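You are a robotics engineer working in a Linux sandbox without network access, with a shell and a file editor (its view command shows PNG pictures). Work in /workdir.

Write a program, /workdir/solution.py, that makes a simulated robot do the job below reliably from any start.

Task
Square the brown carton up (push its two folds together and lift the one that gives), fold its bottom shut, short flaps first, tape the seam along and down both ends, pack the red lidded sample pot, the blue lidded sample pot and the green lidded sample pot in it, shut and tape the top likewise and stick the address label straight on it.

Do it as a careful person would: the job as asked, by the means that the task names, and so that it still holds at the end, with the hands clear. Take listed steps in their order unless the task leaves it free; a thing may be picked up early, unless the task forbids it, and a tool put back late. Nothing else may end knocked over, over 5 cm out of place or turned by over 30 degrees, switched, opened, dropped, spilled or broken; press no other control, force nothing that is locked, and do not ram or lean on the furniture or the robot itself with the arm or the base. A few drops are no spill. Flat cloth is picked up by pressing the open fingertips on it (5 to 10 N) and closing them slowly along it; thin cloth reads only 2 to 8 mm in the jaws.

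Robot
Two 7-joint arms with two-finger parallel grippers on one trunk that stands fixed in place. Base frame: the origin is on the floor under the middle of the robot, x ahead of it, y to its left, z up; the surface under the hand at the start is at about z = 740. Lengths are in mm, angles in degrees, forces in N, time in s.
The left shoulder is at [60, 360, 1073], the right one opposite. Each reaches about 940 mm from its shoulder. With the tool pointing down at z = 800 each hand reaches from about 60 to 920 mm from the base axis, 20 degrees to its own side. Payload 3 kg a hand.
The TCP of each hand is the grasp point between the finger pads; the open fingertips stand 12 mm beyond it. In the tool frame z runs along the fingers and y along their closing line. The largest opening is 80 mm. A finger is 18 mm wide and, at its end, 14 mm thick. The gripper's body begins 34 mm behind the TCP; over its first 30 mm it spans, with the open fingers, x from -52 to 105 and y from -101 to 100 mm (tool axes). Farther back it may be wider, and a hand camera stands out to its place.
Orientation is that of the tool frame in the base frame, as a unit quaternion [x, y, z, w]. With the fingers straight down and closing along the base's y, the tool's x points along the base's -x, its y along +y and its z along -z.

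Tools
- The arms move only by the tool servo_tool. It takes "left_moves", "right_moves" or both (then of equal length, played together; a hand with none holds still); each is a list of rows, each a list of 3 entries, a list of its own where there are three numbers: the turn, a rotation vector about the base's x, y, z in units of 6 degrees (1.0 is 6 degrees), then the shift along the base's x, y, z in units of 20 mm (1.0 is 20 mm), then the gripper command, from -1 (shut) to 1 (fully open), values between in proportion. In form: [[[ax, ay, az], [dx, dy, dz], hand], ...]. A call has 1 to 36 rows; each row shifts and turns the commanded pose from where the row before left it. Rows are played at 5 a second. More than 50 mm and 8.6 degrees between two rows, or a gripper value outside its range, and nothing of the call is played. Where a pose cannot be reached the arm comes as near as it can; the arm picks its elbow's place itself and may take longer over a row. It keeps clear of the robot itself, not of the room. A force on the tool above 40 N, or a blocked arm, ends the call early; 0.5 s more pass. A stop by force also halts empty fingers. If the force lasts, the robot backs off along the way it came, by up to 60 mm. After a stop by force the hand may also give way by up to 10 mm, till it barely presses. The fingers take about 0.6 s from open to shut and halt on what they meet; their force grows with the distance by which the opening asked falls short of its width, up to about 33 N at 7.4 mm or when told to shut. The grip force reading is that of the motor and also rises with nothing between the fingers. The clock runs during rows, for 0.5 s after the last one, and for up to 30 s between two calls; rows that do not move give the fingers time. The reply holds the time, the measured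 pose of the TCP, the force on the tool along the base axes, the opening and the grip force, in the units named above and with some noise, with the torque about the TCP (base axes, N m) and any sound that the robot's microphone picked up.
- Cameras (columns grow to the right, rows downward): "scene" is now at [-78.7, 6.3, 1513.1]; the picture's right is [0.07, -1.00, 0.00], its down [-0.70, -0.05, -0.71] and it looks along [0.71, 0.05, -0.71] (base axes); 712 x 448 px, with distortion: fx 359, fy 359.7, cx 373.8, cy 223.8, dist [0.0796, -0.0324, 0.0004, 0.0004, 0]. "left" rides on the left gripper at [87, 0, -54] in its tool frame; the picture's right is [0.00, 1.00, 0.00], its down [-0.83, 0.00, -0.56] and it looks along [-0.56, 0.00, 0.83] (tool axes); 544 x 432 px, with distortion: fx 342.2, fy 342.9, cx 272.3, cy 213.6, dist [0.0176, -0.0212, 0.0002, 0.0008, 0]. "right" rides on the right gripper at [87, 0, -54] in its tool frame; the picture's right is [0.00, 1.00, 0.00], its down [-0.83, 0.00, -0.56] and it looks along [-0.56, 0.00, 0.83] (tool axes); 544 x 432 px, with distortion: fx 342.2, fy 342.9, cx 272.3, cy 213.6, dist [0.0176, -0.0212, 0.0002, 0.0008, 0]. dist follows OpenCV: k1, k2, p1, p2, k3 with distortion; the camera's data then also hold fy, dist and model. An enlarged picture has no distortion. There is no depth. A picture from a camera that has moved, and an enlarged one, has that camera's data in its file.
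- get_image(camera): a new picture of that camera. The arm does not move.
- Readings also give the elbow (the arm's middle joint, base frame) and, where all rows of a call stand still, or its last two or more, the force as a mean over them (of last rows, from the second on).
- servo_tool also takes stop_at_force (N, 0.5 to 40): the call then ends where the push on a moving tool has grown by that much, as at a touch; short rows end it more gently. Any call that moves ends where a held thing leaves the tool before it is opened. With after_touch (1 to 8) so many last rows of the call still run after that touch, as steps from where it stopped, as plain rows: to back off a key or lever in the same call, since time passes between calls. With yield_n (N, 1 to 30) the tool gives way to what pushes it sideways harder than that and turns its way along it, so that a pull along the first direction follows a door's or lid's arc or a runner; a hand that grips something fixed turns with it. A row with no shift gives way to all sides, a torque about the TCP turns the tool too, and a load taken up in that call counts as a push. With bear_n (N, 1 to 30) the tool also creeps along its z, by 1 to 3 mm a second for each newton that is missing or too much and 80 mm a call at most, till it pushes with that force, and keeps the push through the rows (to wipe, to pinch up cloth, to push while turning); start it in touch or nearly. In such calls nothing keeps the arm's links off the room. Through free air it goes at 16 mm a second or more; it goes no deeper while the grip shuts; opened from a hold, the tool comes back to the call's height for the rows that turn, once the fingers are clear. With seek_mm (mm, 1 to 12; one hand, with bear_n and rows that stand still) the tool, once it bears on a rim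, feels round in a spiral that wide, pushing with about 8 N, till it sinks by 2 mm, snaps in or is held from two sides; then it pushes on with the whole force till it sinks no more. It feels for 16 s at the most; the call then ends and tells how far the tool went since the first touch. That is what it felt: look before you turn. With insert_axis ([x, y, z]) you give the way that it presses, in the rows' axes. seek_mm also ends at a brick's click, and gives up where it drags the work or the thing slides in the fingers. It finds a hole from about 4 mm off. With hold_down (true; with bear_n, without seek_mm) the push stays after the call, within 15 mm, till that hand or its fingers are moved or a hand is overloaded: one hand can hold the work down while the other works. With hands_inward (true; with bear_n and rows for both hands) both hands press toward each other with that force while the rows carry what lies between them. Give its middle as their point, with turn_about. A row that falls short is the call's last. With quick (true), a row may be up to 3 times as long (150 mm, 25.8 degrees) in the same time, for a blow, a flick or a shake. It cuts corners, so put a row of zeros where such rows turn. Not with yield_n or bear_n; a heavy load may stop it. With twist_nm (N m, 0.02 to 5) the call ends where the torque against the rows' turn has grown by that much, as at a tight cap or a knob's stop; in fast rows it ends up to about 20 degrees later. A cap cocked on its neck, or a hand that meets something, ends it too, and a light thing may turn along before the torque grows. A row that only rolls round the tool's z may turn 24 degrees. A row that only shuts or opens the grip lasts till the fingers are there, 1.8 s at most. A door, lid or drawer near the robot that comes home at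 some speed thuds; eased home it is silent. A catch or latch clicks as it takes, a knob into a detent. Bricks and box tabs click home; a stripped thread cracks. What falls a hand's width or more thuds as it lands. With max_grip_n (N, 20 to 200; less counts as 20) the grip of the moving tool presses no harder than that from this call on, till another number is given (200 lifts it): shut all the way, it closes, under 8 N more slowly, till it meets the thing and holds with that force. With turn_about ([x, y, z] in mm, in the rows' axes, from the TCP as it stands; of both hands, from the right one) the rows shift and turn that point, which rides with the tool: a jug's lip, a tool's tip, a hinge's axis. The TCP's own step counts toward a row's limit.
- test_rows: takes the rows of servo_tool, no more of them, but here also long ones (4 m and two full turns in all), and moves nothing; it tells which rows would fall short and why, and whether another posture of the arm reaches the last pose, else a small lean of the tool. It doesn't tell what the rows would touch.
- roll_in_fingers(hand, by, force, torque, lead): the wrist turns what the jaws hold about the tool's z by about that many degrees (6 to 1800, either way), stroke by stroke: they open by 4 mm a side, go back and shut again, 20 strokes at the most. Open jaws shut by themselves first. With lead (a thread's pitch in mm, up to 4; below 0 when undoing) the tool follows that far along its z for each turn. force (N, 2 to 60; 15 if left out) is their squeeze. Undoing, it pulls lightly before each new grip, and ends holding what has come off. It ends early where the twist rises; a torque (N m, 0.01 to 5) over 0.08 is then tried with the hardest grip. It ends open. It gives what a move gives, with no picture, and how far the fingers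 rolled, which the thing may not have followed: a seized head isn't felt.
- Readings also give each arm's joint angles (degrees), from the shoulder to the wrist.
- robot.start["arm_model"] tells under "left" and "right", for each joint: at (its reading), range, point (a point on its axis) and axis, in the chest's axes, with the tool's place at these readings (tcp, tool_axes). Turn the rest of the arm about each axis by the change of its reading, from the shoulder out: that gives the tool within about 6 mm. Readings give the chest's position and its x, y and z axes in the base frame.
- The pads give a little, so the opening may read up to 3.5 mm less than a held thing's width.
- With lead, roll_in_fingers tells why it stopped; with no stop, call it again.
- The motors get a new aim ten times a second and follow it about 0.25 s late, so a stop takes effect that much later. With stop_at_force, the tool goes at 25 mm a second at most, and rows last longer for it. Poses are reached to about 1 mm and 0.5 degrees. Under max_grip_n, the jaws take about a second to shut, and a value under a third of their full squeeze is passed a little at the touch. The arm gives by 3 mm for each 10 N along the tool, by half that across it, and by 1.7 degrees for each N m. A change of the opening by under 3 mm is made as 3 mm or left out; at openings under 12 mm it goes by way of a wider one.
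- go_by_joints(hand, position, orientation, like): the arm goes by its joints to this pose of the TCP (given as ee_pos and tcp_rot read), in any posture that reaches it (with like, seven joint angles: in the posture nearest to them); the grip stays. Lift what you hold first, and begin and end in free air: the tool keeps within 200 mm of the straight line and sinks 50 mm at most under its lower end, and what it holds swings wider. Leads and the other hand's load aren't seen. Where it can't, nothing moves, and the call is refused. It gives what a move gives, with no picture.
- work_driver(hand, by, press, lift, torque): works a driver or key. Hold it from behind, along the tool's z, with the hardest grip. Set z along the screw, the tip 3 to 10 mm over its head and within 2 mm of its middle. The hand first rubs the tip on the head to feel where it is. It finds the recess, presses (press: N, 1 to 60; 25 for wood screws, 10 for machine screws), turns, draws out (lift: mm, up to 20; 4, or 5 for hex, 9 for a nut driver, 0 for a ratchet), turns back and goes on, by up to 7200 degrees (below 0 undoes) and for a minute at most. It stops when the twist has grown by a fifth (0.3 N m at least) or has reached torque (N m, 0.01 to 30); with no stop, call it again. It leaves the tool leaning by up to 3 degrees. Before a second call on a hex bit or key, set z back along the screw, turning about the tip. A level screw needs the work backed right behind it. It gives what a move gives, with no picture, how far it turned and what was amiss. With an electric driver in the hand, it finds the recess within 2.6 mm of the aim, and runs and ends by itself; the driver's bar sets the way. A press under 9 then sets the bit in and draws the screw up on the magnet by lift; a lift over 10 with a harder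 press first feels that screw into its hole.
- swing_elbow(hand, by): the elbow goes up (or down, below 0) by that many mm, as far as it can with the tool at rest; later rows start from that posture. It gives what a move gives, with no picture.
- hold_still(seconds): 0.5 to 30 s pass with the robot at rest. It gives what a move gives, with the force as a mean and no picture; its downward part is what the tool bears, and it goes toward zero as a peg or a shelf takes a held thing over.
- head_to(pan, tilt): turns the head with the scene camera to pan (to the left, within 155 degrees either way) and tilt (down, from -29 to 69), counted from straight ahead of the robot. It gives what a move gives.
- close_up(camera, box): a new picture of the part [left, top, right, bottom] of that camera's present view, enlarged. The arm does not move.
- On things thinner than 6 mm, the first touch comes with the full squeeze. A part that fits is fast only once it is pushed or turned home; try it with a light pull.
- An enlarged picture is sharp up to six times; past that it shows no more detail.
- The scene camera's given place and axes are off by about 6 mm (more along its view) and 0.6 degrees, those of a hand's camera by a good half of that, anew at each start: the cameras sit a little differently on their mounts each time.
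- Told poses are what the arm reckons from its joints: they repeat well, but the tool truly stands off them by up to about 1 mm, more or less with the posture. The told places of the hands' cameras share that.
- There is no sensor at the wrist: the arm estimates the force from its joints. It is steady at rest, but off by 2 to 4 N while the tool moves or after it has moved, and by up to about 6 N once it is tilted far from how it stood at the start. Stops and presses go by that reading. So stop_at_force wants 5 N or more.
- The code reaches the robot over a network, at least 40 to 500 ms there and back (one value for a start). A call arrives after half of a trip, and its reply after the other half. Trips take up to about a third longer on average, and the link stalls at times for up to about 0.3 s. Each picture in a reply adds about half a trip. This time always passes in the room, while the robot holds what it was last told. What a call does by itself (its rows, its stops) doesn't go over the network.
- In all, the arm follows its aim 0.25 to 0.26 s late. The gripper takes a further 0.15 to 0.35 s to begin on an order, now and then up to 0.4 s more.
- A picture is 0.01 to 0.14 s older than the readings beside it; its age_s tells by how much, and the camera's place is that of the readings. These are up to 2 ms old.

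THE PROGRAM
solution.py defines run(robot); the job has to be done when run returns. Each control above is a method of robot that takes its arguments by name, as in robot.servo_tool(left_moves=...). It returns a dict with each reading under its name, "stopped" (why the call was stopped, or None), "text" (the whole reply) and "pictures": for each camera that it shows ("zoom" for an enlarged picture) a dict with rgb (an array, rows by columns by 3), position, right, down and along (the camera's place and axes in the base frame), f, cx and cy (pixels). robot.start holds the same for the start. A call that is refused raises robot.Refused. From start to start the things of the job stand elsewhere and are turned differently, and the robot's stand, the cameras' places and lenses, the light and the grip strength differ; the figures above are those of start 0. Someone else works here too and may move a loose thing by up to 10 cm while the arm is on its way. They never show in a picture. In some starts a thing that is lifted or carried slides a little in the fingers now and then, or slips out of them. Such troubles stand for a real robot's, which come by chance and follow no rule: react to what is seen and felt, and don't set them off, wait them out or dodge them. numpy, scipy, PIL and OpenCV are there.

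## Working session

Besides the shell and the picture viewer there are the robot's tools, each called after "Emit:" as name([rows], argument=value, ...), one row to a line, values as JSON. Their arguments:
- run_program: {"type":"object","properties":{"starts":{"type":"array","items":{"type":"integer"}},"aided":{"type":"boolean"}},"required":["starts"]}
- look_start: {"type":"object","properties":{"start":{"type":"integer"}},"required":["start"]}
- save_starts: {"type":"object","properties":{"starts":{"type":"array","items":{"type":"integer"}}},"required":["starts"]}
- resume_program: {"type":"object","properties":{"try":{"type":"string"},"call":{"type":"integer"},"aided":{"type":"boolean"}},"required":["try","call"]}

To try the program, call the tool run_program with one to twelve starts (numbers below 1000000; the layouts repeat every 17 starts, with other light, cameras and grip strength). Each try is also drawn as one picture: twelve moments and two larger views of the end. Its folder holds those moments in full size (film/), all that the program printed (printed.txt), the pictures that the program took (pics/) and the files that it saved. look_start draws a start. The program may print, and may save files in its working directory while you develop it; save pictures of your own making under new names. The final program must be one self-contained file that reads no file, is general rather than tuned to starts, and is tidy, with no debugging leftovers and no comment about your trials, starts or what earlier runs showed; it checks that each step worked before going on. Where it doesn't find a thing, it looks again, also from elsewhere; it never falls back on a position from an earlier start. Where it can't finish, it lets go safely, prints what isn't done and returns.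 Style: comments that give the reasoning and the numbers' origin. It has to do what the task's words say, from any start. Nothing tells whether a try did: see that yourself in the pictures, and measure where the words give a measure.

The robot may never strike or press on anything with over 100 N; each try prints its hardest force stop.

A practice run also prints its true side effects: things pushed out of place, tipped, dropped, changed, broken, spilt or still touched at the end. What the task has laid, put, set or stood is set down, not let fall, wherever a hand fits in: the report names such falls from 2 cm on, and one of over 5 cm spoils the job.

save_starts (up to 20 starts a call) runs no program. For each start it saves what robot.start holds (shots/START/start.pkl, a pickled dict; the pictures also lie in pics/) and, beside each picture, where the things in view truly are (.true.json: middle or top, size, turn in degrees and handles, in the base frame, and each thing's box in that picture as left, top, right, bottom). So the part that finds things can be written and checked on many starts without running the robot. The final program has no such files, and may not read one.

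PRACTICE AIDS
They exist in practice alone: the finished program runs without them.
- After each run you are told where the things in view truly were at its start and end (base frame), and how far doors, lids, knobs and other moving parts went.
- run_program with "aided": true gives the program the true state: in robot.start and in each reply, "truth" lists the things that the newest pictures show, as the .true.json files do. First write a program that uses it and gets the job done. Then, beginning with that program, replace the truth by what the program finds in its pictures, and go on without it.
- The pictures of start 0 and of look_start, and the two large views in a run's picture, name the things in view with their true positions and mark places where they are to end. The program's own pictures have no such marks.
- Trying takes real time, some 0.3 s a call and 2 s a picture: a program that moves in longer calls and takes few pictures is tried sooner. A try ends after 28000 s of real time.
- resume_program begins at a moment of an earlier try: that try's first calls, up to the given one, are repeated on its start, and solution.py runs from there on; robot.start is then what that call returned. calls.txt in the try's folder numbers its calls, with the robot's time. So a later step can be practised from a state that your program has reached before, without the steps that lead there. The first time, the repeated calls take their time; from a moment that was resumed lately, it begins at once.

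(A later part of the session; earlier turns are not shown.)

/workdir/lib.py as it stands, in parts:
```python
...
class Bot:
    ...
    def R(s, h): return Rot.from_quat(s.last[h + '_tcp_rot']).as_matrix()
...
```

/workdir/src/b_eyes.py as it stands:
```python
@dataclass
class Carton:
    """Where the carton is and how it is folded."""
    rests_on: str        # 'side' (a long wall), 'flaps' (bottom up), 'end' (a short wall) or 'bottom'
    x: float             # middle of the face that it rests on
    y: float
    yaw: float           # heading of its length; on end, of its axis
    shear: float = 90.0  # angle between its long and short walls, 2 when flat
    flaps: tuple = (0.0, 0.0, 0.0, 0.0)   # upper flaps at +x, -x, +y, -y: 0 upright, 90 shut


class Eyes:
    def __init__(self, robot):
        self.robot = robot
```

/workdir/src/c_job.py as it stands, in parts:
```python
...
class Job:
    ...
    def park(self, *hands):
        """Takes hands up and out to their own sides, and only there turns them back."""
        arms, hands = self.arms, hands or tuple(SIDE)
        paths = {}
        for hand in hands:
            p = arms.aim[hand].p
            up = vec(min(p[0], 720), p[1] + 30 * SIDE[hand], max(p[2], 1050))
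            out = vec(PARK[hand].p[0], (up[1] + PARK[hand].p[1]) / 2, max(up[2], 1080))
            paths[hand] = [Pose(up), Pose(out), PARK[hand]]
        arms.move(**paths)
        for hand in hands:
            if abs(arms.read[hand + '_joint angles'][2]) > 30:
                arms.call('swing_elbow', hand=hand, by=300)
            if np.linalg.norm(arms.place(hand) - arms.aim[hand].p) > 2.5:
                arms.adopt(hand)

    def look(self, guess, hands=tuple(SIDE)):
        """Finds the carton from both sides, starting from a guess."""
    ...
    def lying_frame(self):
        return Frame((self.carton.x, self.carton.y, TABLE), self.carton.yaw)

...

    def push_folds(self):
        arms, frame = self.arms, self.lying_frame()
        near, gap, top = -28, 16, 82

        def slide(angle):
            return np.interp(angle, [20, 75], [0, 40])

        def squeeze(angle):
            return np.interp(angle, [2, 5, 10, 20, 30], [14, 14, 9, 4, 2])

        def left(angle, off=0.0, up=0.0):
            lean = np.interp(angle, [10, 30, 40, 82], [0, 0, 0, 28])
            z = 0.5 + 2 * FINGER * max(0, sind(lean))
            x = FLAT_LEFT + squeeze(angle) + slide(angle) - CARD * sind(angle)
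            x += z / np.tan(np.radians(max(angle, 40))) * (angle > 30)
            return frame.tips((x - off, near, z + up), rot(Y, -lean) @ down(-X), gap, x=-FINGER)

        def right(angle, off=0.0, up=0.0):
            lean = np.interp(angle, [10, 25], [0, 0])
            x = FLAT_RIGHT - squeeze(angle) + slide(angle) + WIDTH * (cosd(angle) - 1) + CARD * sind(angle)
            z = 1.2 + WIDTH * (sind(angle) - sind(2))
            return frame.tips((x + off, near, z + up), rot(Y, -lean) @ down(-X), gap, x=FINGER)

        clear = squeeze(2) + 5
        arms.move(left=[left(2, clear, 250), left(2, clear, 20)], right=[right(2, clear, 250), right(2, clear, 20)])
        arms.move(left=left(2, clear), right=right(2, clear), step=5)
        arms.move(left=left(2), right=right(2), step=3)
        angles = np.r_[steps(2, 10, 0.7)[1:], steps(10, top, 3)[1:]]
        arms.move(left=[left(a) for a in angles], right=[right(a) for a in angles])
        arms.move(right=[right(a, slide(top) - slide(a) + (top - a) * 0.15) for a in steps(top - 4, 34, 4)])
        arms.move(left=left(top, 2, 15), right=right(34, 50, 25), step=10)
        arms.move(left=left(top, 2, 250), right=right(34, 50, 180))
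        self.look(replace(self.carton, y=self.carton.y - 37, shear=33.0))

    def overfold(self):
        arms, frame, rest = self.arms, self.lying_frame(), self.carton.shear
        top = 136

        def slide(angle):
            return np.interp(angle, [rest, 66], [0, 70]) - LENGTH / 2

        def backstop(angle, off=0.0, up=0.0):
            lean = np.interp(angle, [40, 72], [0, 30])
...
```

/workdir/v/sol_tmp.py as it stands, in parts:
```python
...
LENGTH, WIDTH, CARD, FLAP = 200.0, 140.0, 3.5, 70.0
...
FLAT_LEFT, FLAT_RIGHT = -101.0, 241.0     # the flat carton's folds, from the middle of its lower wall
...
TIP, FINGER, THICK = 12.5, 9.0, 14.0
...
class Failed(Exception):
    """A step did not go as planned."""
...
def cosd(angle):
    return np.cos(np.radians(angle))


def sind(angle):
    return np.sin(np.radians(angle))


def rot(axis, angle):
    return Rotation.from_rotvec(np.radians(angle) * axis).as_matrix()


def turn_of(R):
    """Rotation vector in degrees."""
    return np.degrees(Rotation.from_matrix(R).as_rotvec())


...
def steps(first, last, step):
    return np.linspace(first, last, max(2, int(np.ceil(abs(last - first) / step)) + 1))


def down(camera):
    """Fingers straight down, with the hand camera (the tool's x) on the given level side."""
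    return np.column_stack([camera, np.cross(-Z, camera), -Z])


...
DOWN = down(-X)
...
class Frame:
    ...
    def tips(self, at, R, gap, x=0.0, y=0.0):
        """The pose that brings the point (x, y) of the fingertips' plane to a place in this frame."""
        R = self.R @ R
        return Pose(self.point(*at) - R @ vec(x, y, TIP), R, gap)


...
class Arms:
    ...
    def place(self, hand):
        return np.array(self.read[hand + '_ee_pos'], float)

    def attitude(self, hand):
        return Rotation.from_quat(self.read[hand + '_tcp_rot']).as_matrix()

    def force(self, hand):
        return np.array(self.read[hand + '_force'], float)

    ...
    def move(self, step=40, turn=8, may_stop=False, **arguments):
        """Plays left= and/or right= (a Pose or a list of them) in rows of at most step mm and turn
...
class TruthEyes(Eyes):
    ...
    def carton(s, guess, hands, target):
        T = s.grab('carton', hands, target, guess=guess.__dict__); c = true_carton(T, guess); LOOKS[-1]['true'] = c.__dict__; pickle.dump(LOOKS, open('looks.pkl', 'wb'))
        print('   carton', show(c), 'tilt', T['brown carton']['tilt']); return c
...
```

Emit:
resume_program(try="046_start0", call=28, aided=true)

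```text
start 0: the program ran to its end; ended at 173 s after 85 calls; force stops 0; side effects: none; picture: runs/049_start0/film.png
truly, at the start (base frame, mm): brown carton middle [676.0, 52.0, 742.0], turned -86.0 degrees; red lidded sample pot middle [581.0, -239.0, 770.0], turned -89.0 degrees; brown carton inside top [626.0, 49.0, 813.0], turned -86.0 degrees; blue lidded sample pot middle [661.0, -238.0, 770.0], turned -89.0 degrees; green lidded sample pot middle [741.0, -236.0, 770.0], turned -89.0 degrees; address label middle [678.0, 265.0, 823.0], turned -79.0 degrees; brown carton left bottom flap middle [587.0, 77.0, 748.0], turned to 0.0 degrees (shut 90.0, open 0.0); brown carton front bottom flap middle [585.0, 46.0, 742.0], turned to 0.0 degrees (shut 90.0, open 0.0); brown carton left wall middle [674.0, 82.0, 748.0], turned to 2.0 degrees (shut 90.0, open 0.0); red tape gun middle [701.0, -362.0, 777.0], turned 1.0 degrees; label feeder middle [711.0, 271.0, 785.0], turned -79.0 degrees; sample board middle [708.0, -322.0, 745.0], turned -89.0 degrees; label board middle [695.0, 268.0, 744.0], turned -79.0 degrees; brown carton left top flap middle [761.0, 88.0, 748.0], turned to 0.0 degrees (shut 90.0, open 0.0); brown carton front top flap middle [767.0, 59.0, 742.0], turned to 0.0 degrees (shut 90.0, open 0.0); brown carton back bottom flap middle [594.0, -93.0, 751.0], turned to 0.0 degrees (shut 90.0, open 0.0)
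truly, at the end (base frame, mm): brown carton middle [574.0, 61.0, 742.0], turned -89.0 degrees; red lidded sample pot middle [581.0, -239.0, 770.0], turned -89.0 degrees; brown carton inside top [525.0, 60.0, 813.0], turned -89.0 degrees; blue lidded sample pot middle [661.0, -238.0, 770.0], turned -89.0 degrees; green lidded sample pot middle [741.0, -236.0, 770.0], turned -89.0 degrees; address label middle [678.0, 265.0, 823.0], turned -79.0 degrees; brown carton left wall middle [574.0, 91.0, 748.0], turned to 2.0 degrees (shut 90.0, open 0.0); brown carton left bottom flap middle [486.0, 90.0, 748.0], turned to 0.0 degrees (shut 90.0, open 0.0); brown carton back wall middle [576.0, -79.0, 751.0], turned to 178.0 degrees (shut 90.0, open 0.0); brown carton back bottom flap middle [485.0, -80.0, 751.0], turned to 0.0 degrees (shut 90.0, open 0.0); brown carton front bottom flap middle [483.0, 60.0, 742.0], turned to 0.1 degrees (shut 90.0, open 0.0); brown carton left top flap middle [661.0, 92.0, 748.0], turned to 0.0 degrees (shut 90.0, open 0.0); brown carton front top flap middle [666.0, 62.0, 742.0], turned to 0.0 degrees (shut 90.0, open 0.0); brown carton back top flap middle [668.0, -78.0, 751.0], turned to 0.0 degrees (shut 90.0, open 0.0); label board middle [695.0, 268.0, 744.0], turned -79.0 degrees; label feeder middle [711.0, 271.0, 785.0], turned -79.0 degrees
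truly, parts that move: brown carton left bottom flap turns from 90 (shut) to 0 (open) degrees: 0 at the start, 0 to 0 on the way, 0 at the end; brown carton front bottom flap turns from 90 (shut) to 0 (open) degrees: 0 at the start, 0 to 0.1 on the way, 0.1 at the end; brown carton left wall turns from 90 (shut) to 0 (open) degrees: 2 at the start, 2 to 5.7 on the way, 2 at the end; brown carton left top flap turns from 90 (shut) to 0 (open) degrees: 0 at the start, 0 to 0 on the way, 0 at the end; brown carton front top flap turns from 90 (shut) to 0 (open) degrees: 0 at the start, 0 to 0.1 on the way, 0 at the end; brown carton back bottom flap turns from 90 (shut) to 0 (open) degrees: 0 at the start, 0 to 0 on the way, 0 at the end; brown carton right bottom flap turns from 90 (shut) to 0 (open) degrees: 0 at the start, 0 to 0 on the way, -0 at the end; brown carton back wall turns from 90 (shut) to 0 (open) degrees: 178 at the start, 174.3 to 178 on the way, 178 at the end
(0, 0, 8, 0, 0) F 20.0 -15.8 th [2.0] tilt 1 [577.0, 60.0, 744.0]
(3, 0, 8, 0, 0) F 18.2 -16.9 th [2.0] tilt 1 [577.0, 60.0, 744.0]
(-4, 0, 8, 0, 0) F 16.8 -14.3 th [2.0] tilt 2 [576.0, 60.0, 744.0]
(0, -3, 8, 0, 0) F 16.6 -13.1 th [2.0] tilt 2 [576.0, 60.0, 744.0]
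(3, -3, 8, 0, 0) F 14.8 -12.2 th [2.0] tilt 2 [575.0, 60.0, 744.0]
(0, 0, 8, 0, 6.5) F 14.7 -12.8 th [2.0] tilt 2 [575.0, 60.0, 744.0]
(3, 0, 8, 0, 6.5) F 14.8 -12.3 th [2.0] tilt 2 [575.0, 60.0, 745.0]
(3, 3, 8, 1, 6) F 14.4 -13.2 th [2.0] tilt 2 [575.0, 60.0, 744.0]
(3, -3, 13, 0, 0) F 25.6 -24.2 th [5.4] tilt 0 [576.0, 60.0, 742.0]
(0, -3, 13, 0, 0) F 25.1 -23.9 th [5.5] tilt 0 [575.0, 60.0, 742.0]
(-2, -2, 13, 0, 0) F 25.1 -24.0 th [5.7] tilt 0 [575.0, 60.0, 742.0]
(2, 2, 13, 0, 0) F 26.0 -23.8 th [5.7] tilt 0 [575.0, 60.0, 742.0]
(-4, 0, 13, 0, 0) F 26.7 -23.8 th [5.2] tilt 0 [575.0, 60.0, 742.0]
(3, 0, 13, 0, 0) F 26.4 -23.6 th [5.5] tilt 0 [575.0, 61.0, 742.0]
```

```bash
cd /workdir; python3 - <<'E'
p='/workdir/src/c_job.py'; s=open(p).read()
a=s.index("    def push_folds(self):"); b=s.index("    def overfold(self):")
s=s[:a]+'''    def push_folds(self):
        arms, frame = self.arms, self.lying_frame()
        near, gap, top, firm = -28, 16, 84, 33.0

        def slide(angle):
            return np.interp(angle, [20, 55, top], [0, 36, 50])

        def squeeze(angle):
            return np.interp(angle, [2, 6, 11, 20, 30], [depth, depth, 9, 4, 2])

        def left(angle, off=0.0, up=0.0):
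            lean = np.interp(angle, [45, top], [0, 28])
            z = 0.5 + 2 * FINGER * sind(lean)
            x = FLAT_LEFT + squeeze(angle) + slide(angle) - CARD * sind(angle)
            x += z / np.tan(np.radians(max(angle, 40))) * (angle > 30)
            return frame.tips((x - off, near, z + up), rot(Y, -lean) @ down(-X), gap, x=-FINGER)

        def right(angle, off=0.0, up=0.0):
            x = FLAT_RIGHT - squeeze(angle) + slide(angle) + WIDTH * (cosd(angle) - 1) + CARD * sind(angle)
            z = 1.2 + WIDTH * (sind(angle) - sind(2))
            return frame.tips((x + off, near, z + up), down(-X), gap, x=FINGER)

        def push():
            return (arms.force('right') - arms.force('left')) @ frame.R[:, 0] / 2

        def sweep(angles):
            arms.move(left=[left(a) for a in angles], right=[right(a) for a in angles])

        depth = -4.0
        arms.move(left=[left(2, 0, 250), left(2, 0, 20)], right=[right(2, 0, 250), right(2, 0, 20)])
        arms.move(left=left(2), right=right(2), step=5)
        free, depth = push(), 10.0
        for _ in range(3):
            arms.move(left=left(2), right=right(2), step=3)
            missing = firm - (push() - free)
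            print('   push', depth, push(), free)
            if missing < 1.5:
                break
            depth += min(missing / 2.4, 6)
        sweep(np.r_[steps(2, 11, 0.7)[1:], steps(11, 32, 3)[1:]])
        print('   push at 32', push())
        if push() - free > 13:
            raise Failed('the carton stayed flat')
        sweep(steps(32, top, 3)[1:])
        arms.move(right=[right(a, slide(top) - slide(a) + (top - a) * 0.15) for a in steps(top - 4, 34, 4)])
        arms.move(left=left(top, 2, 15), right=right(34, 50, 25), step=10)
        arms.move(left=left(top, 2, 250), right=right(34, 50, 180))
        self.look(replace(self.carton, y=self.carton.y - 46, shear=33.0))

'''+s[b:]
s=s.replace("            if np.linalg.norm(arms.place(hand) - arms.aim[hand].p) > 2.5:\n","            print('   park', hand, arms.place(hand) - arms.aim[hand].p, turn_of(arms.attitude(hand) @ DOWN.T), np.round(arms.read[hand + '_joint angles']).astype(int))\n            if np.linalg.norm(arms.place(hand) - arms.aim[hand].p) > 2.5:\n")
open(p,'w').write(s)
E
python3 dry.py c 0 3 5 11 | grep -v push | grep -v park; ./mk truth joints from 46 2
```

```text
0 2r:6r@350
3 2r:6r@350 2l:4lb@346
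5 2l:1fd@350 2r:6r@350
11 2l:8la@350 2r:6sb@350 4l:8fd@424
resume 046_start0 call 28
```

Emit:
resume_program(try="046_start0", call=28, aided=true)

```text
start 0: the program ran to its end; ended at 86 s after 20 calls; force stops 1, the hardest at 40 N; side effects: wc carton right is still touched; wc carton back is still touched; wc carton left is still touched; picture: runs/050_start0/film.png
truly, at the start (base frame, mm): brown carton middle [676.0, 52.0, 742.0], turned -86.0 degrees; red lidded sample pot middle [581.0, -239.0, 770.0], turned -89.0 degrees; brown carton inside top [626.0, 49.0, 813.0], turned -86.0 degrees; blue lidded sample pot middle [661.0, -238.0, 770.0], turned -89.0 degrees; green lidded sample pot middle [741.0, -236.0, 770.0], turned -89.0 degrees; address label middle [678.0, 265.0, 823.0], turned -79.0 degrees; brown carton left bottom flap middle [587.0, 77.0, 748.0], turned to 0.0 degrees (shut 90.0, open 0.0); brown carton front bottom flap middle [585.0, 46.0, 742.0], turned to 0.0 degrees (shut 90.0, open 0.0); brown carton left wall middle [674.0, 82.0, 748.0], turned to 2.0 degrees (shut 90.0, open 0.0); red tape gun middle [701.0, -362.0, 777.0], turned 1.0 degrees; label feeder middle [711.0, 271.0, 785.0], turned -79.0 degrees; sample board middle [708.0, -322.0, 745.0], turned -89.0 degrees; label board middle [695.0, 268.0, 744.0], turned -79.0 degrees; brown carton left top flap middle [761.0, 88.0, 748.0], turned to 0.0 degrees (shut 90.0, open 0.0); brown carton front top flap middle [767.0, 59.0, 742.0], turned to 0.0 degrees (shut 90.0, open 0.0); brown carton back bottom flap middle [594.0, -93.0, 751.0], turned to 0.0 degrees (shut 90.0, open 0.0)
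truly, at the end (base frame, mm): brown carton middle [579.0, -62.0, 742.0], turned -90.0 degrees; red lidded sample pot middle [581.0, -239.0, 770.0], turned -89.0 degrees; brown carton inside top [529.0, -62.0, 814.0], turned -90.0 degrees; blue lidded sample pot middle [661.0, -238.0, 770.0], turned -89.0 degrees; green lidded sample pot middle [741.0, -236.0, 770.0], turned -89.0 degrees; address label middle [678.0, 265.0, 823.0], turned -79.0 degrees; brown carton left wall middle [578.0, 32.0, 813.0], turned to 83.1 degrees (shut 90.0, open 0.0); brown carton back wall middle [579.0, -78.0, 885.0], turned to 96.9 degrees (shut 90.0, open 0.0); brown carton right wall middle [580.0, -172.0, 814.0], turned to 83.1 degrees (shut 90.0, open 0.0); brown carton left bottom flap middle [491.0, 31.0, 813.0], turned to 0.0 degrees (shut 90.0, open 0.0); brown carton back top flap middle [670.0, -78.0, 885.0], turned to 0.0 degrees (shut 90.0, open 0.0); brown carton back bottom flap middle [488.0, -79.0, 885.0], turned to 0.0 degrees (shut 90.0, open 0.0); brown carton right bottom flap middle [492.0, -173.0, 813.0], turned to -0.0 degrees (shut 90.0, open 0.0); brown carton left top flap middle [665.0, 32.0, 813.0], turned to 0.0 degrees (shut 90.0, open 0.0); brown carton front bottom flap middle [487.0, -63.0, 742.0], turned to 0.2 degrees (shut 90.0, open 0.0); brown carton front top flap middle [670.0, -61.0, 742.0], turned to 0.2 degrees (shut 90.0, open 0.0)
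truly, parts that move: brown carton left bottom flap turns from 90 (shut) to 0 (open) degrees: 0 at the start, 0 to 0 on the way, 0 at the end; brown carton front bottom flap turns from 90 (shut) to 0 (open) degrees: 0 at the start, 0 to 0.2 on the way, 0.2 at the end; brown carton left wall turns from 90 (shut) to 0 (open) degrees: 2 at the start, 2 to 87.5 on the way, 83.1 at the end; brown carton left top flap turns from 90 (shut) to 0 (open) degrees: 0 at the start, 0 to 0 on the way, 0 at the end; brown carton front top flap turns from 90 (shut) to 0 (open) degrees: 0 at the start, 0 to 0.2 on the way, 0.2 at the end; brown carton back bottom flap turns from 90 (shut) to 0 (open) degrees: 0 at the start, 0 to 0 on the way, 0 at the end; brown carton right bottom flap turns from 90 (shut) to 0 (open) degrees: 0 at the start, 0 to 0 on the way, -0 at the end; brown carton back wall turns from 90 (shut) to 0 (open) degrees: 178 at the start, 92.5 to 178 on the way, 96.9 at the end
2 square the carton [call 28 t40]
   push 10.0 22.79921501159352 0.6469919126516375
   push 14.519907042107548 33.799577507921704 0.6469919126516375
   push at 32 8.44739440822984
   carton side (577.0 11.0) yaw -90.0 sh 34.6 fl [0. 0. 0. 0.] tilt 0
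   fmax 35 33 
3 set the folds [call 42 t72]
   STOP 46 stopped in row 20 (right hand): the force on the tool passed its limit at 40 N (the readings are from after th
FAILED (Failed('stopped in row 20 (right hand): the force on the tool passed its limit at 40 N (the readings are from after the stop); the commanded pose is now the measured one'), [398, 169])
```

```bash
cd /workdir; ./mk truth from 50 3 trace=3 pics=1 l0=398 l1=402 stop=4; sed -n 395,404p solution.py
```

```text
resume 050_start0 call 42
        arms.move(left=backstop(rest, 12, 40), right=corner(rest, -40, 12))
        arms.move(left=backstop(rest, 12), right=corner(rest, -3, 12), step=12)
        angles = np.r_[steps(rest, 70, 3), steps(72, 96, 2)]
        arms.move(left=[backstop(a) for a in angles], right=[corner(a, press(a)) for a in angles])
        arms.move(left=[backstop(96, 25, 10), backstop(96, 50, 260)], step=20)
        arms.move(right=[corner(a, press(a)) for a in steps(96, top, 2.4)])
        arms.move(right=[corner(a, 0) for a in steps(top, 90, 3.5)])
        arms.move(right=corner(90, -30, 15), step=8)
        arms.move(right=corner(90, -130, 80))
        self.look(replace(self.carton, y=self.carton.y - 64, shear=78.0))
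```

Emit:
resume_program(try="050_start0", call=42, aided=true)

```text
start 0: the program ran to its end; ended at 143 s after 63 calls; force stops 0; side effects: none; picture: runs/051_start0/film.png
truly, at the start (base frame, mm): brown carton middle [676.0, 52.0, 742.0], turned -86.0 degrees; red lidded sample pot middle [581.0, -239.0, 770.0], turned -89.0 degrees; brown carton inside top [626.0, 49.0, 813.0], turned -86.0 degrees; blue lidded sample pot middle [661.0, -238.0, 770.0], turned -89.0 degrees; green lidded sample pot middle [741.0, -236.0, 770.0], turned -89.0 degrees; address label middle [678.0, 265.0, 823.0], turned -79.0 degrees; brown carton left bottom flap middle [587.0, 77.0, 748.0], turned to 0.0 degrees (shut 90.0, open 0.0); brown carton front bottom flap middle [585.0, 46.0, 742.0], turned to 0.0 degrees (shut 90.0, open 0.0); brown carton left wall middle [674.0, 82.0, 748.0], turned to 2.0 degrees (shut 90.0, open 0.0); red tape gun middle [701.0, -362.0, 777.0], turned 1.0 degrees; label feeder middle [711.0, 271.0, 785.0], turned -79.0 degrees; sample board middle [708.0, -322.0, 745.0], turned -89.0 degrees; label board middle [695.0, 268.0, 744.0], turned -79.0 degrees; brown carton left top flap middle [761.0, 88.0, 748.0], turned to 0.0 degrees (shut 90.0, open 0.0); brown carton front top flap middle [767.0, 59.0, 742.0], turned to 0.0 degrees (shut 90.0, open 0.0); brown carton back bottom flap middle [594.0, -93.0, 751.0], turned to 0.0 degrees (shut 90.0, open 0.0)
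truly, at the end (base frame, mm): brown carton middle [578.0, -49.0, 742.0], turned -90.0 degrees; red lidded sample pot middle [581.0, -239.0, 770.0], turned -89.0 degrees; blue lidded sample pot middle [661.0, -238.0, 770.0], turned -89.0 degrees; green lidded sample pot middle [741.0, -236.0, 770.0], turned -89.0 degrees; address label middle [678.0, 265.0, 823.0], turned -79.0 degrees; brown carton back bottom flap middle [487.0, -58.0, 885.0], turned to 0.0 degrees (shut 90.0, open 0.0); brown carton back wall middle [579.0, -57.0, 885.0], turned to 93.4 degrees (shut 90.0, open 0.0); brown carton left bottom flap middle [490.0, 48.0, 814.0], turned to 0.0 degrees (shut 90.0, open 0.0); brown carton right bottom flap middle [492.0, -156.0, 813.0], turned to 0.0 degrees (shut 90.0, open 0.0); brown carton left wall middle [578.0, 49.0, 814.0], turned to 86.6 degrees (shut 90.0, open 0.0); brown carton right wall middle [579.0, -155.0, 813.0], turned to 86.6 degrees (shut 90.0, open 0.0); brown carton back top flap middle [670.0, -56.0, 885.0], turned to 0.0 degrees (shut 90.0, open 0.0); brown carton left top flap middle [665.0, 49.0, 814.0], turned to 0.0 degrees (shut 90.0, open 0.0); brown carton right top flap middle [667.0, -154.0, 813.0], turned to 0.0 degrees (shut 90.0, open 0.0); brown carton front bottom flap middle [487.0, -50.0, 742.0], turned to 0.1 degrees (shut 90.0, open 0.0); brown carton front top flap middle [670.0, -48.0, 742.0], turned to 0.1 degrees (shut 90.0, open 0.0)
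truly, parts that move: brown carton left bottom flap turns from 90 (shut) to 0 (open) degrees: 0 at the start, 0 to 0 on the way, 0 at the end; brown carton front bottom flap turns from 90 (shut) to 0 (open) degrees: 0 at the start, 0 to 0.1 on the way, 0.1 at the end; brown carton left wall turns from 90 (shut) to 0 (open) degrees: 2 at the start, 2 to 135 on the way, 86.6 at the end; brown carton left top flap turns from 90 (shut) to 0 (open) degrees: 0 at the start, 0 to 0 on the way, 0 at the end; brown carton front top flap turns from 90 (shut) to 0 (open) degrees: 0 at the start, 0 to 0.1 on the way, 0.1 at the end; brown carton back bottom flap turns from 90 (shut) to 0 (open) degrees: 0 at the start, 0 to 0 on the way, 0 at the end; brown carton right bottom flap turns from 90 (shut) to 0 (open) degrees: 0 at the start, 0 to 0 on the way, 0 at the end; brown carton back wall turns from 90 (shut) to 0 (open) degrees: 178 at the start, 45 to 178 on the way, 93.4 at the end
 4 -2] r[ 581 -136  884] F[-6 -9 23] lw=88 rw=88 [[579.0, -62.0, 742.0], -89.0, 0]
    @398.24 l[550  69 760] F[-2  6 -3] r[ 581 -122  884] F[-4 -6 19] lw=94 rw=94 [[579.0, -62.0, 742.0], -89.0, 0]
    @398.27 l[550  75 760] F[ 0  5 -4] r[ 580 -114  883] F[-2 -6 18] lw=99 rw=99 [[579.0, -62.0, 742.0], -89.0, 0]
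    @399.3 l[550 100 789] F[ 0  0 -2] r[ 580 -111  882] F[-2  1 15] lw=100 rw=100 [[579.0, -62.0, 742.0], -89.0, 0]
    @399.6 l[550 106 848] F[-1  0 -2] r[ 580 -111  882] F[-2  1 15] lw=100 rw=100 [[580.0, -62.0, 742.0], -89.0, 0]
    @399.9 l[550 111 905] F[-1  1 -1] r[ 580 -111  882] F[-2  0 14] lw=100 rw=100 [[580.0, -62.0, 742.0], -89.0, 0]
    @399.12 l[550 117 962] F[-1  0 -2] r[ 580 -111  882] F[-2  0 13] lw=100 rw=100 [[580.0, -62.0, 742.0], -89.0, 0]
    @399.15 l[ 550  122 1020] F[-1  1 -3] r[ 580 -111  882] F[-2  0 12] lw=100 rw=100 [[580.0, -62.0, 742.0], -89.0, 0]
    @400.3 l[ 550  122 1020] F[ 0  1 -3] r[ 580 -101  880] F[ 0 -1 10] lw=105 rw=105 [[580.0, -62.0, 742.0], -89.0, 0]
    @400.6 l[ 550  122 1020] F[-1  0 -3] r[580 -87 875] F[-1  0  1] lw=112 rw=112 [[579.0, -62.0, 742.0], -89.0, 0]
    @400.9 l[ 550  122 1020] F[-1  0 -3] r[579 -74 870] F[-1 -1  2] lw=118 rw=118 [[579.0, -60.0, 742.0], -89.0, 0]
    @400.12 l[ 550  123 1020] F[-1  1 -2] r[579 -61 866] F[-1  1  3] lw=122 rw=122 [[579.0, -55.0, 742.0], -89.0, 0]
    @400.15 l[ 550  123 1020] F[-1  3 -1] r[579 -48 858] F[-1  0  1] lw=128 rw=128 [[580.0, -53.0, 742.0], -89.0, 0]
    @400.18 l[ 550  123 1020] F[-1  2 -2] r[579 -37 849] F[-2  0  4] lw=135 rw=135 [[580.0, -53.0, 742.0], -89.0, 0]
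    @401.3 l[ 550  123 1020] F[-1  1 -2] r[579 -48 859] F[-4  3  0] lw=128 rw=128 [[580.0, -53.0, 742.0], -89.0, 0]
    @401.6 l[ 550  123 1020] F[ 0  1 -2] r[579 -66 871] F[-2  0  1] lw=118 rw=118 [[579.0, -52.0, 742.0], -89.0, 0]
    @401.9 l[ 550  123 1020] F[ 0  2 -2] r[579 -85 880] F[-3 -1  1] lw=107 rw=107 [[579.0, -50.0, 742.0], -89.0, 0]
    @401.12 l[ 550  123 1020] F[ 0  1 -1] r[ 579 -104  885] F[0 1 1] lw=97 rw=97 [[579.0, -49.0, 742.0], -90.0, 0]
    @401.15 l[ 550  123 1020] F[-1  1 -2] r[ 580 -124  886] F[-1 -2  0] lw=87 rw=87 [[579.0, -49.0, 742.0], -90.0, 0]
    @402.3 l[ 550  123 1020] F[-1  1 -2] r[ 580 -134  904] F[ 0 -1  0] lw=87 rw=87 [[578.0, -49.0, 742.0], -90.0, 0]
    @402.6 l[ 550  123 1020] F[-1  2 -2] r[ 579 -139  916] F[-2 -1  0] lw=87 rw=87 [[578.0, -49.0, 742.0], -90.0, 0]
   carton side (578.0 -49.0) yaw -89.7 sh 86.6 fl [0. 0. 0. 0.] tilt 0
   fmax 7 26
```

```bash
cd /workdir && ls && cat mk && cat src/a_base.py
```

```text
card.py
cfg.json
dry.py
ex.py
fit.py
fit2.py
fit3.py
fit4.py
kin.py
lay.py
lib.py
lm
mk
mont.py
pics
room.py
room2.py
rp
runs
s2.py
scan.py
shots
solution.py
src
start0
tik.py
v
#!/bin/bash
# mk [truth] [stop=N] [from RUN STAGE] | final
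cd /workdir
python3 - "$@" <<'P'
import sys,json,glob,pickle
a=sys.argv[1:]; cfg={}
src=''.join(open('src/'+f).read() for f in ('a_base.py','b_eyes.py','c_job.py'))
if 'final' not in a: src+=open('src/dev.py').read()
for i,x in enumerate(a):
    if x in('truth','joints'): cfg[x]=1
    if '=' in x: k,v=x.split('='); cfg[k]=float(v)
    if x=='from':
        d=glob.glob('runs/%03d_*'%int(a[i+1]))[0]; cfg['state']='/workdir/%s/state%02d.pkl'%(d,int(a[i+2]))
        print('resume',d[5:],'call',pickle.load(open(cfg['state'],'rb'))['n'])
json.dump(cfg,open('cfg.json','w')); open('solution.py','w').write(src); compile(src,'s','exec')
P
"""Squares a flat carton, tapes its bottom, packs three pots, tapes its top and labels it.

Lengths are in mm, angles in degrees, forces in N.
"""
from collections import namedtuple
from dataclasses import dataclass, replace

import cv2
import numpy as np
from scipy.spatial.transform import Rotation

X, Y, Z = np.eye(3)
SIDE = {'left': 1, 'right': -1}      # sign of y on each hand's own side

TABLE = 740.0
BOARD_TOP = TABLE + 8

# The carton, as measured: inside length and width, card thickness, flap height, and the distance
# of the flaps' creases from the middle of the walls (the short flaps fold in under the long ones).
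LENGTH, WIDTH, CARD, FLAP = 200.0, 140.0, 3.5, 70.0
LONG_CREASE, SHORT_CREASE = 56.0, 52.0
HALF_L, HALF_W = (LENGTH + CARD) / 2, (WIDTH + CARD) / 2      # from the axis to the creases
FLAT_LEFT, FLAT_RIGHT = -101.0, 241.0     # the flat carton's folds, from the middle of its lower wall

POT_RADIUS, POT_HEIGHT = 24.0, 43.0
POT_TOP = BOARD_TOP + POT_HEIGHT + 0.5
HANDLE_Z = BOARD_TOP + 29                 # middle of the tape gun's handle where it lies
FEEDER_TOP = BOARD_TOP + 75
LABEL_LENGTH, LABEL_WIDTH = 100.0, 76.0

# The gripper: the fingertips stand TIP beyond the TCP and are 2 * FINGER wide and THICK thick.
TIP, FINGER, THICK = 12.5, 9.0, 14.0
CAMERA_AT = np.array([87.0, 0, -54])


class Failed(Exception):
    """A step did not go as planned."""


# ---------------------------------------------------------------------------------------- geometry

def vec(*values):
    return np.array(values, float)


def unit(v):
    return np.asarray(v, float) / np.linalg.norm(v)


def cosd(angle):
    return np.cos(np.radians(angle))


def sind(angle):
    return np.sin(np.radians(angle))


def rot(axis, angle):
    return Rotation.from_rotvec(np.radians(angle) * axis).as_matrix()


def turn_of(R):
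    """Rotation vector in degrees."""
    return np.degrees(Rotation.from_matrix(R).as_rotvec())


def nearest(angle, wanted, period):
    """The angle, changed by whole periods to lie as near as it can to the wanted one."""
    return wanted + (angle - wanted + period / 2) % period - period / 2


def steps(first, last, step):
    return np.linspace(first, last, max(2, int(np.ceil(abs(last - first) / step)) + 1))


def down(camera):
    """Fingers straight down, with the hand camera (the tool's x) on the given level side."""
    return np.column_stack([camera, np.cross(-Z, camera), -Z])


def leaning(side, angle, camera):
    """As down(), with the wrist leaning to the left (side 1) or right (side -1)."""
    return rot(X, -side * angle) @ down(camera)


DOWN = down(-X)

# A waypoint of the TCP; what is left out stays as it was.
Pose = namedtuple('Pose', 'p R gap', defaults=(None, None, None))


class Frame:
    """Axes that stand on the table, turned by yaw about the vertical."""

    def __init__(self, origin, yaw):
        self.origin, self.R = np.asarray(origin, float), rot(Z, yaw)

    def point(self, x, y, z):
        return self.origin + self.R @ vec(x, y, z)

    def tips(self, at, R, gap, x=0.0, y=0.0):
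        """The pose that brings the point (x, y) of the fingertips' plane to a place in this frame."""
        R = self.R @ R
        return Pose(self.point(*at) - R @ vec(x, y, TIP), R, gap)


def shifted(pose, by):
    return pose._replace(p=pose.p + by)


# -------------------------------------------------------------------------------------------- arms

class Arms:
    """Moves the hands through waypoints and keeps track of what they were last told."""

    def __init__(self, robot):
        self.robot = robot
        self.read = robot.start
        self.sounds = []
        self.aim = {hand: Pose(self.place(hand), self.attitude(hand), 80.0) for hand in SIDE}

    def place(self, hand):
        return np.array(self.read[hand + '_ee_pos'], float)

    def attitude(self, hand):
        return Rotation.from_quat(self.read[hand + '_tcp_rot']).as_matrix()

    def force(self, hand):
        return np.array(self.read[hand + '_force'], float)

    def gap(self, hand):
        return self.read[hand + '_finger_gap']

    def call(self, tool, **arguments):
        self.read = getattr(self.robot, tool)(**arguments)
        for line in self.read['text'].split('\n'):
            if line.startswith('heard:'):
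                self.sounds += [sound.strip() for sound in line[6:].split(',')]
        return self.read

    def adopt(self, hand):
        """Takes the measured pose for the commanded one, as the robot does after a stop."""
        self.aim[hand] = Pose(self.place(hand), self.attitude(hand), self.aim[hand].gap)

    def move(self, step=40, turn=8, may_stop=False, **arguments):
        """Plays left= and/or right= (a Pose or a list of them) in rows of at most step mm and turn
        degrees. Returns whether the robot stopped early, which is an error unless may_stop is set."""
        paths = {hand: arguments.pop(hand) for hand in SIDE if hand in arguments}
        paths = {hand: [path] if isinstance(path, Pose) else path for hand, path in paths.items()}
        aim, rows = dict(self.aim), {hand: [] for hand in paths}
        for index in range(max(map(len, paths.values()))):
            goals = {}
            for hand, path in paths.items():
                given = path[index] if index < len(path) else Pose()
                goals[hand] = Pose(*(old if new is None else new for old, new in zip(aim[hand], given)))
            count = max(self._rows_needed(aim[hand], goals[hand], step, turn) for hand in paths)
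            for hand in paths:
                rows[hand] += self._rows(aim[hand], goals[hand], count)
            aim.update(goals)
        for first in range(0, max(map(len, rows.values())), 36):
            batch = {hand + '_moves': rows[hand][first:first + 36] for hand in paths}
            reply = self.call('servo_tool', **batch, **arguments)
            short = 'short by' in reply['text']
            if reply['stopped'] or short:
                for hand in paths:
                    self.aim[hand] = aim[hand]
                    self.adopt(hand)
                if short or not may_stop:
                    raise Failed(reply['stopped'] or 'a pose was out of reach')
                return True
        self.aim = aim
        return False

    def both(self, pose, values, **arguments):
        """Moves both hands through pose(side, value) for each of the values."""
        paths = {hand: [pose(side, *np.atleast_1d(value)) for value in values] for hand, side in SIDE.items()}
        return self.move(**paths, **arguments)

    def nudge(self, hand, by, **arguments):
        return self.move(**{hand: shifted(self.aim[hand], by)}, **arguments)

    @staticmethod
    def _rows_needed(start, goal, step, turn):
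        angle = np.linalg.norm(turn_of(goal.R @ DOWN.T) - turn_of(start.R @ DOWN.T))
        return max(1, int(np.ceil(max(np.linalg.norm(goal.p - start.p) / step, angle / turn) - 1e-6)))

    @staticmethod
    def _rows(start, goal, count):
        # Attitudes are blended as turns away from DOWN, so the wrist always rolls through the middle
        # of its range and never the other way round into its stop.
        turns = np.linspace(turn_of(start.R @ DOWN.T), turn_of(goal.R @ DOWN.T), count + 1)
        attitudes = Rotation.from_rotvec(np.radians(turns))
        turns = np.degrees((attitudes[1:] * attitudes[:-1].inv()).as_rotvec())
        shift = (goal.p - start.p) / count
        return [[(turn / 6).tolist(), (shift / 20).tolist(), goal.gap / 40 - 1] for turn in turns]
```

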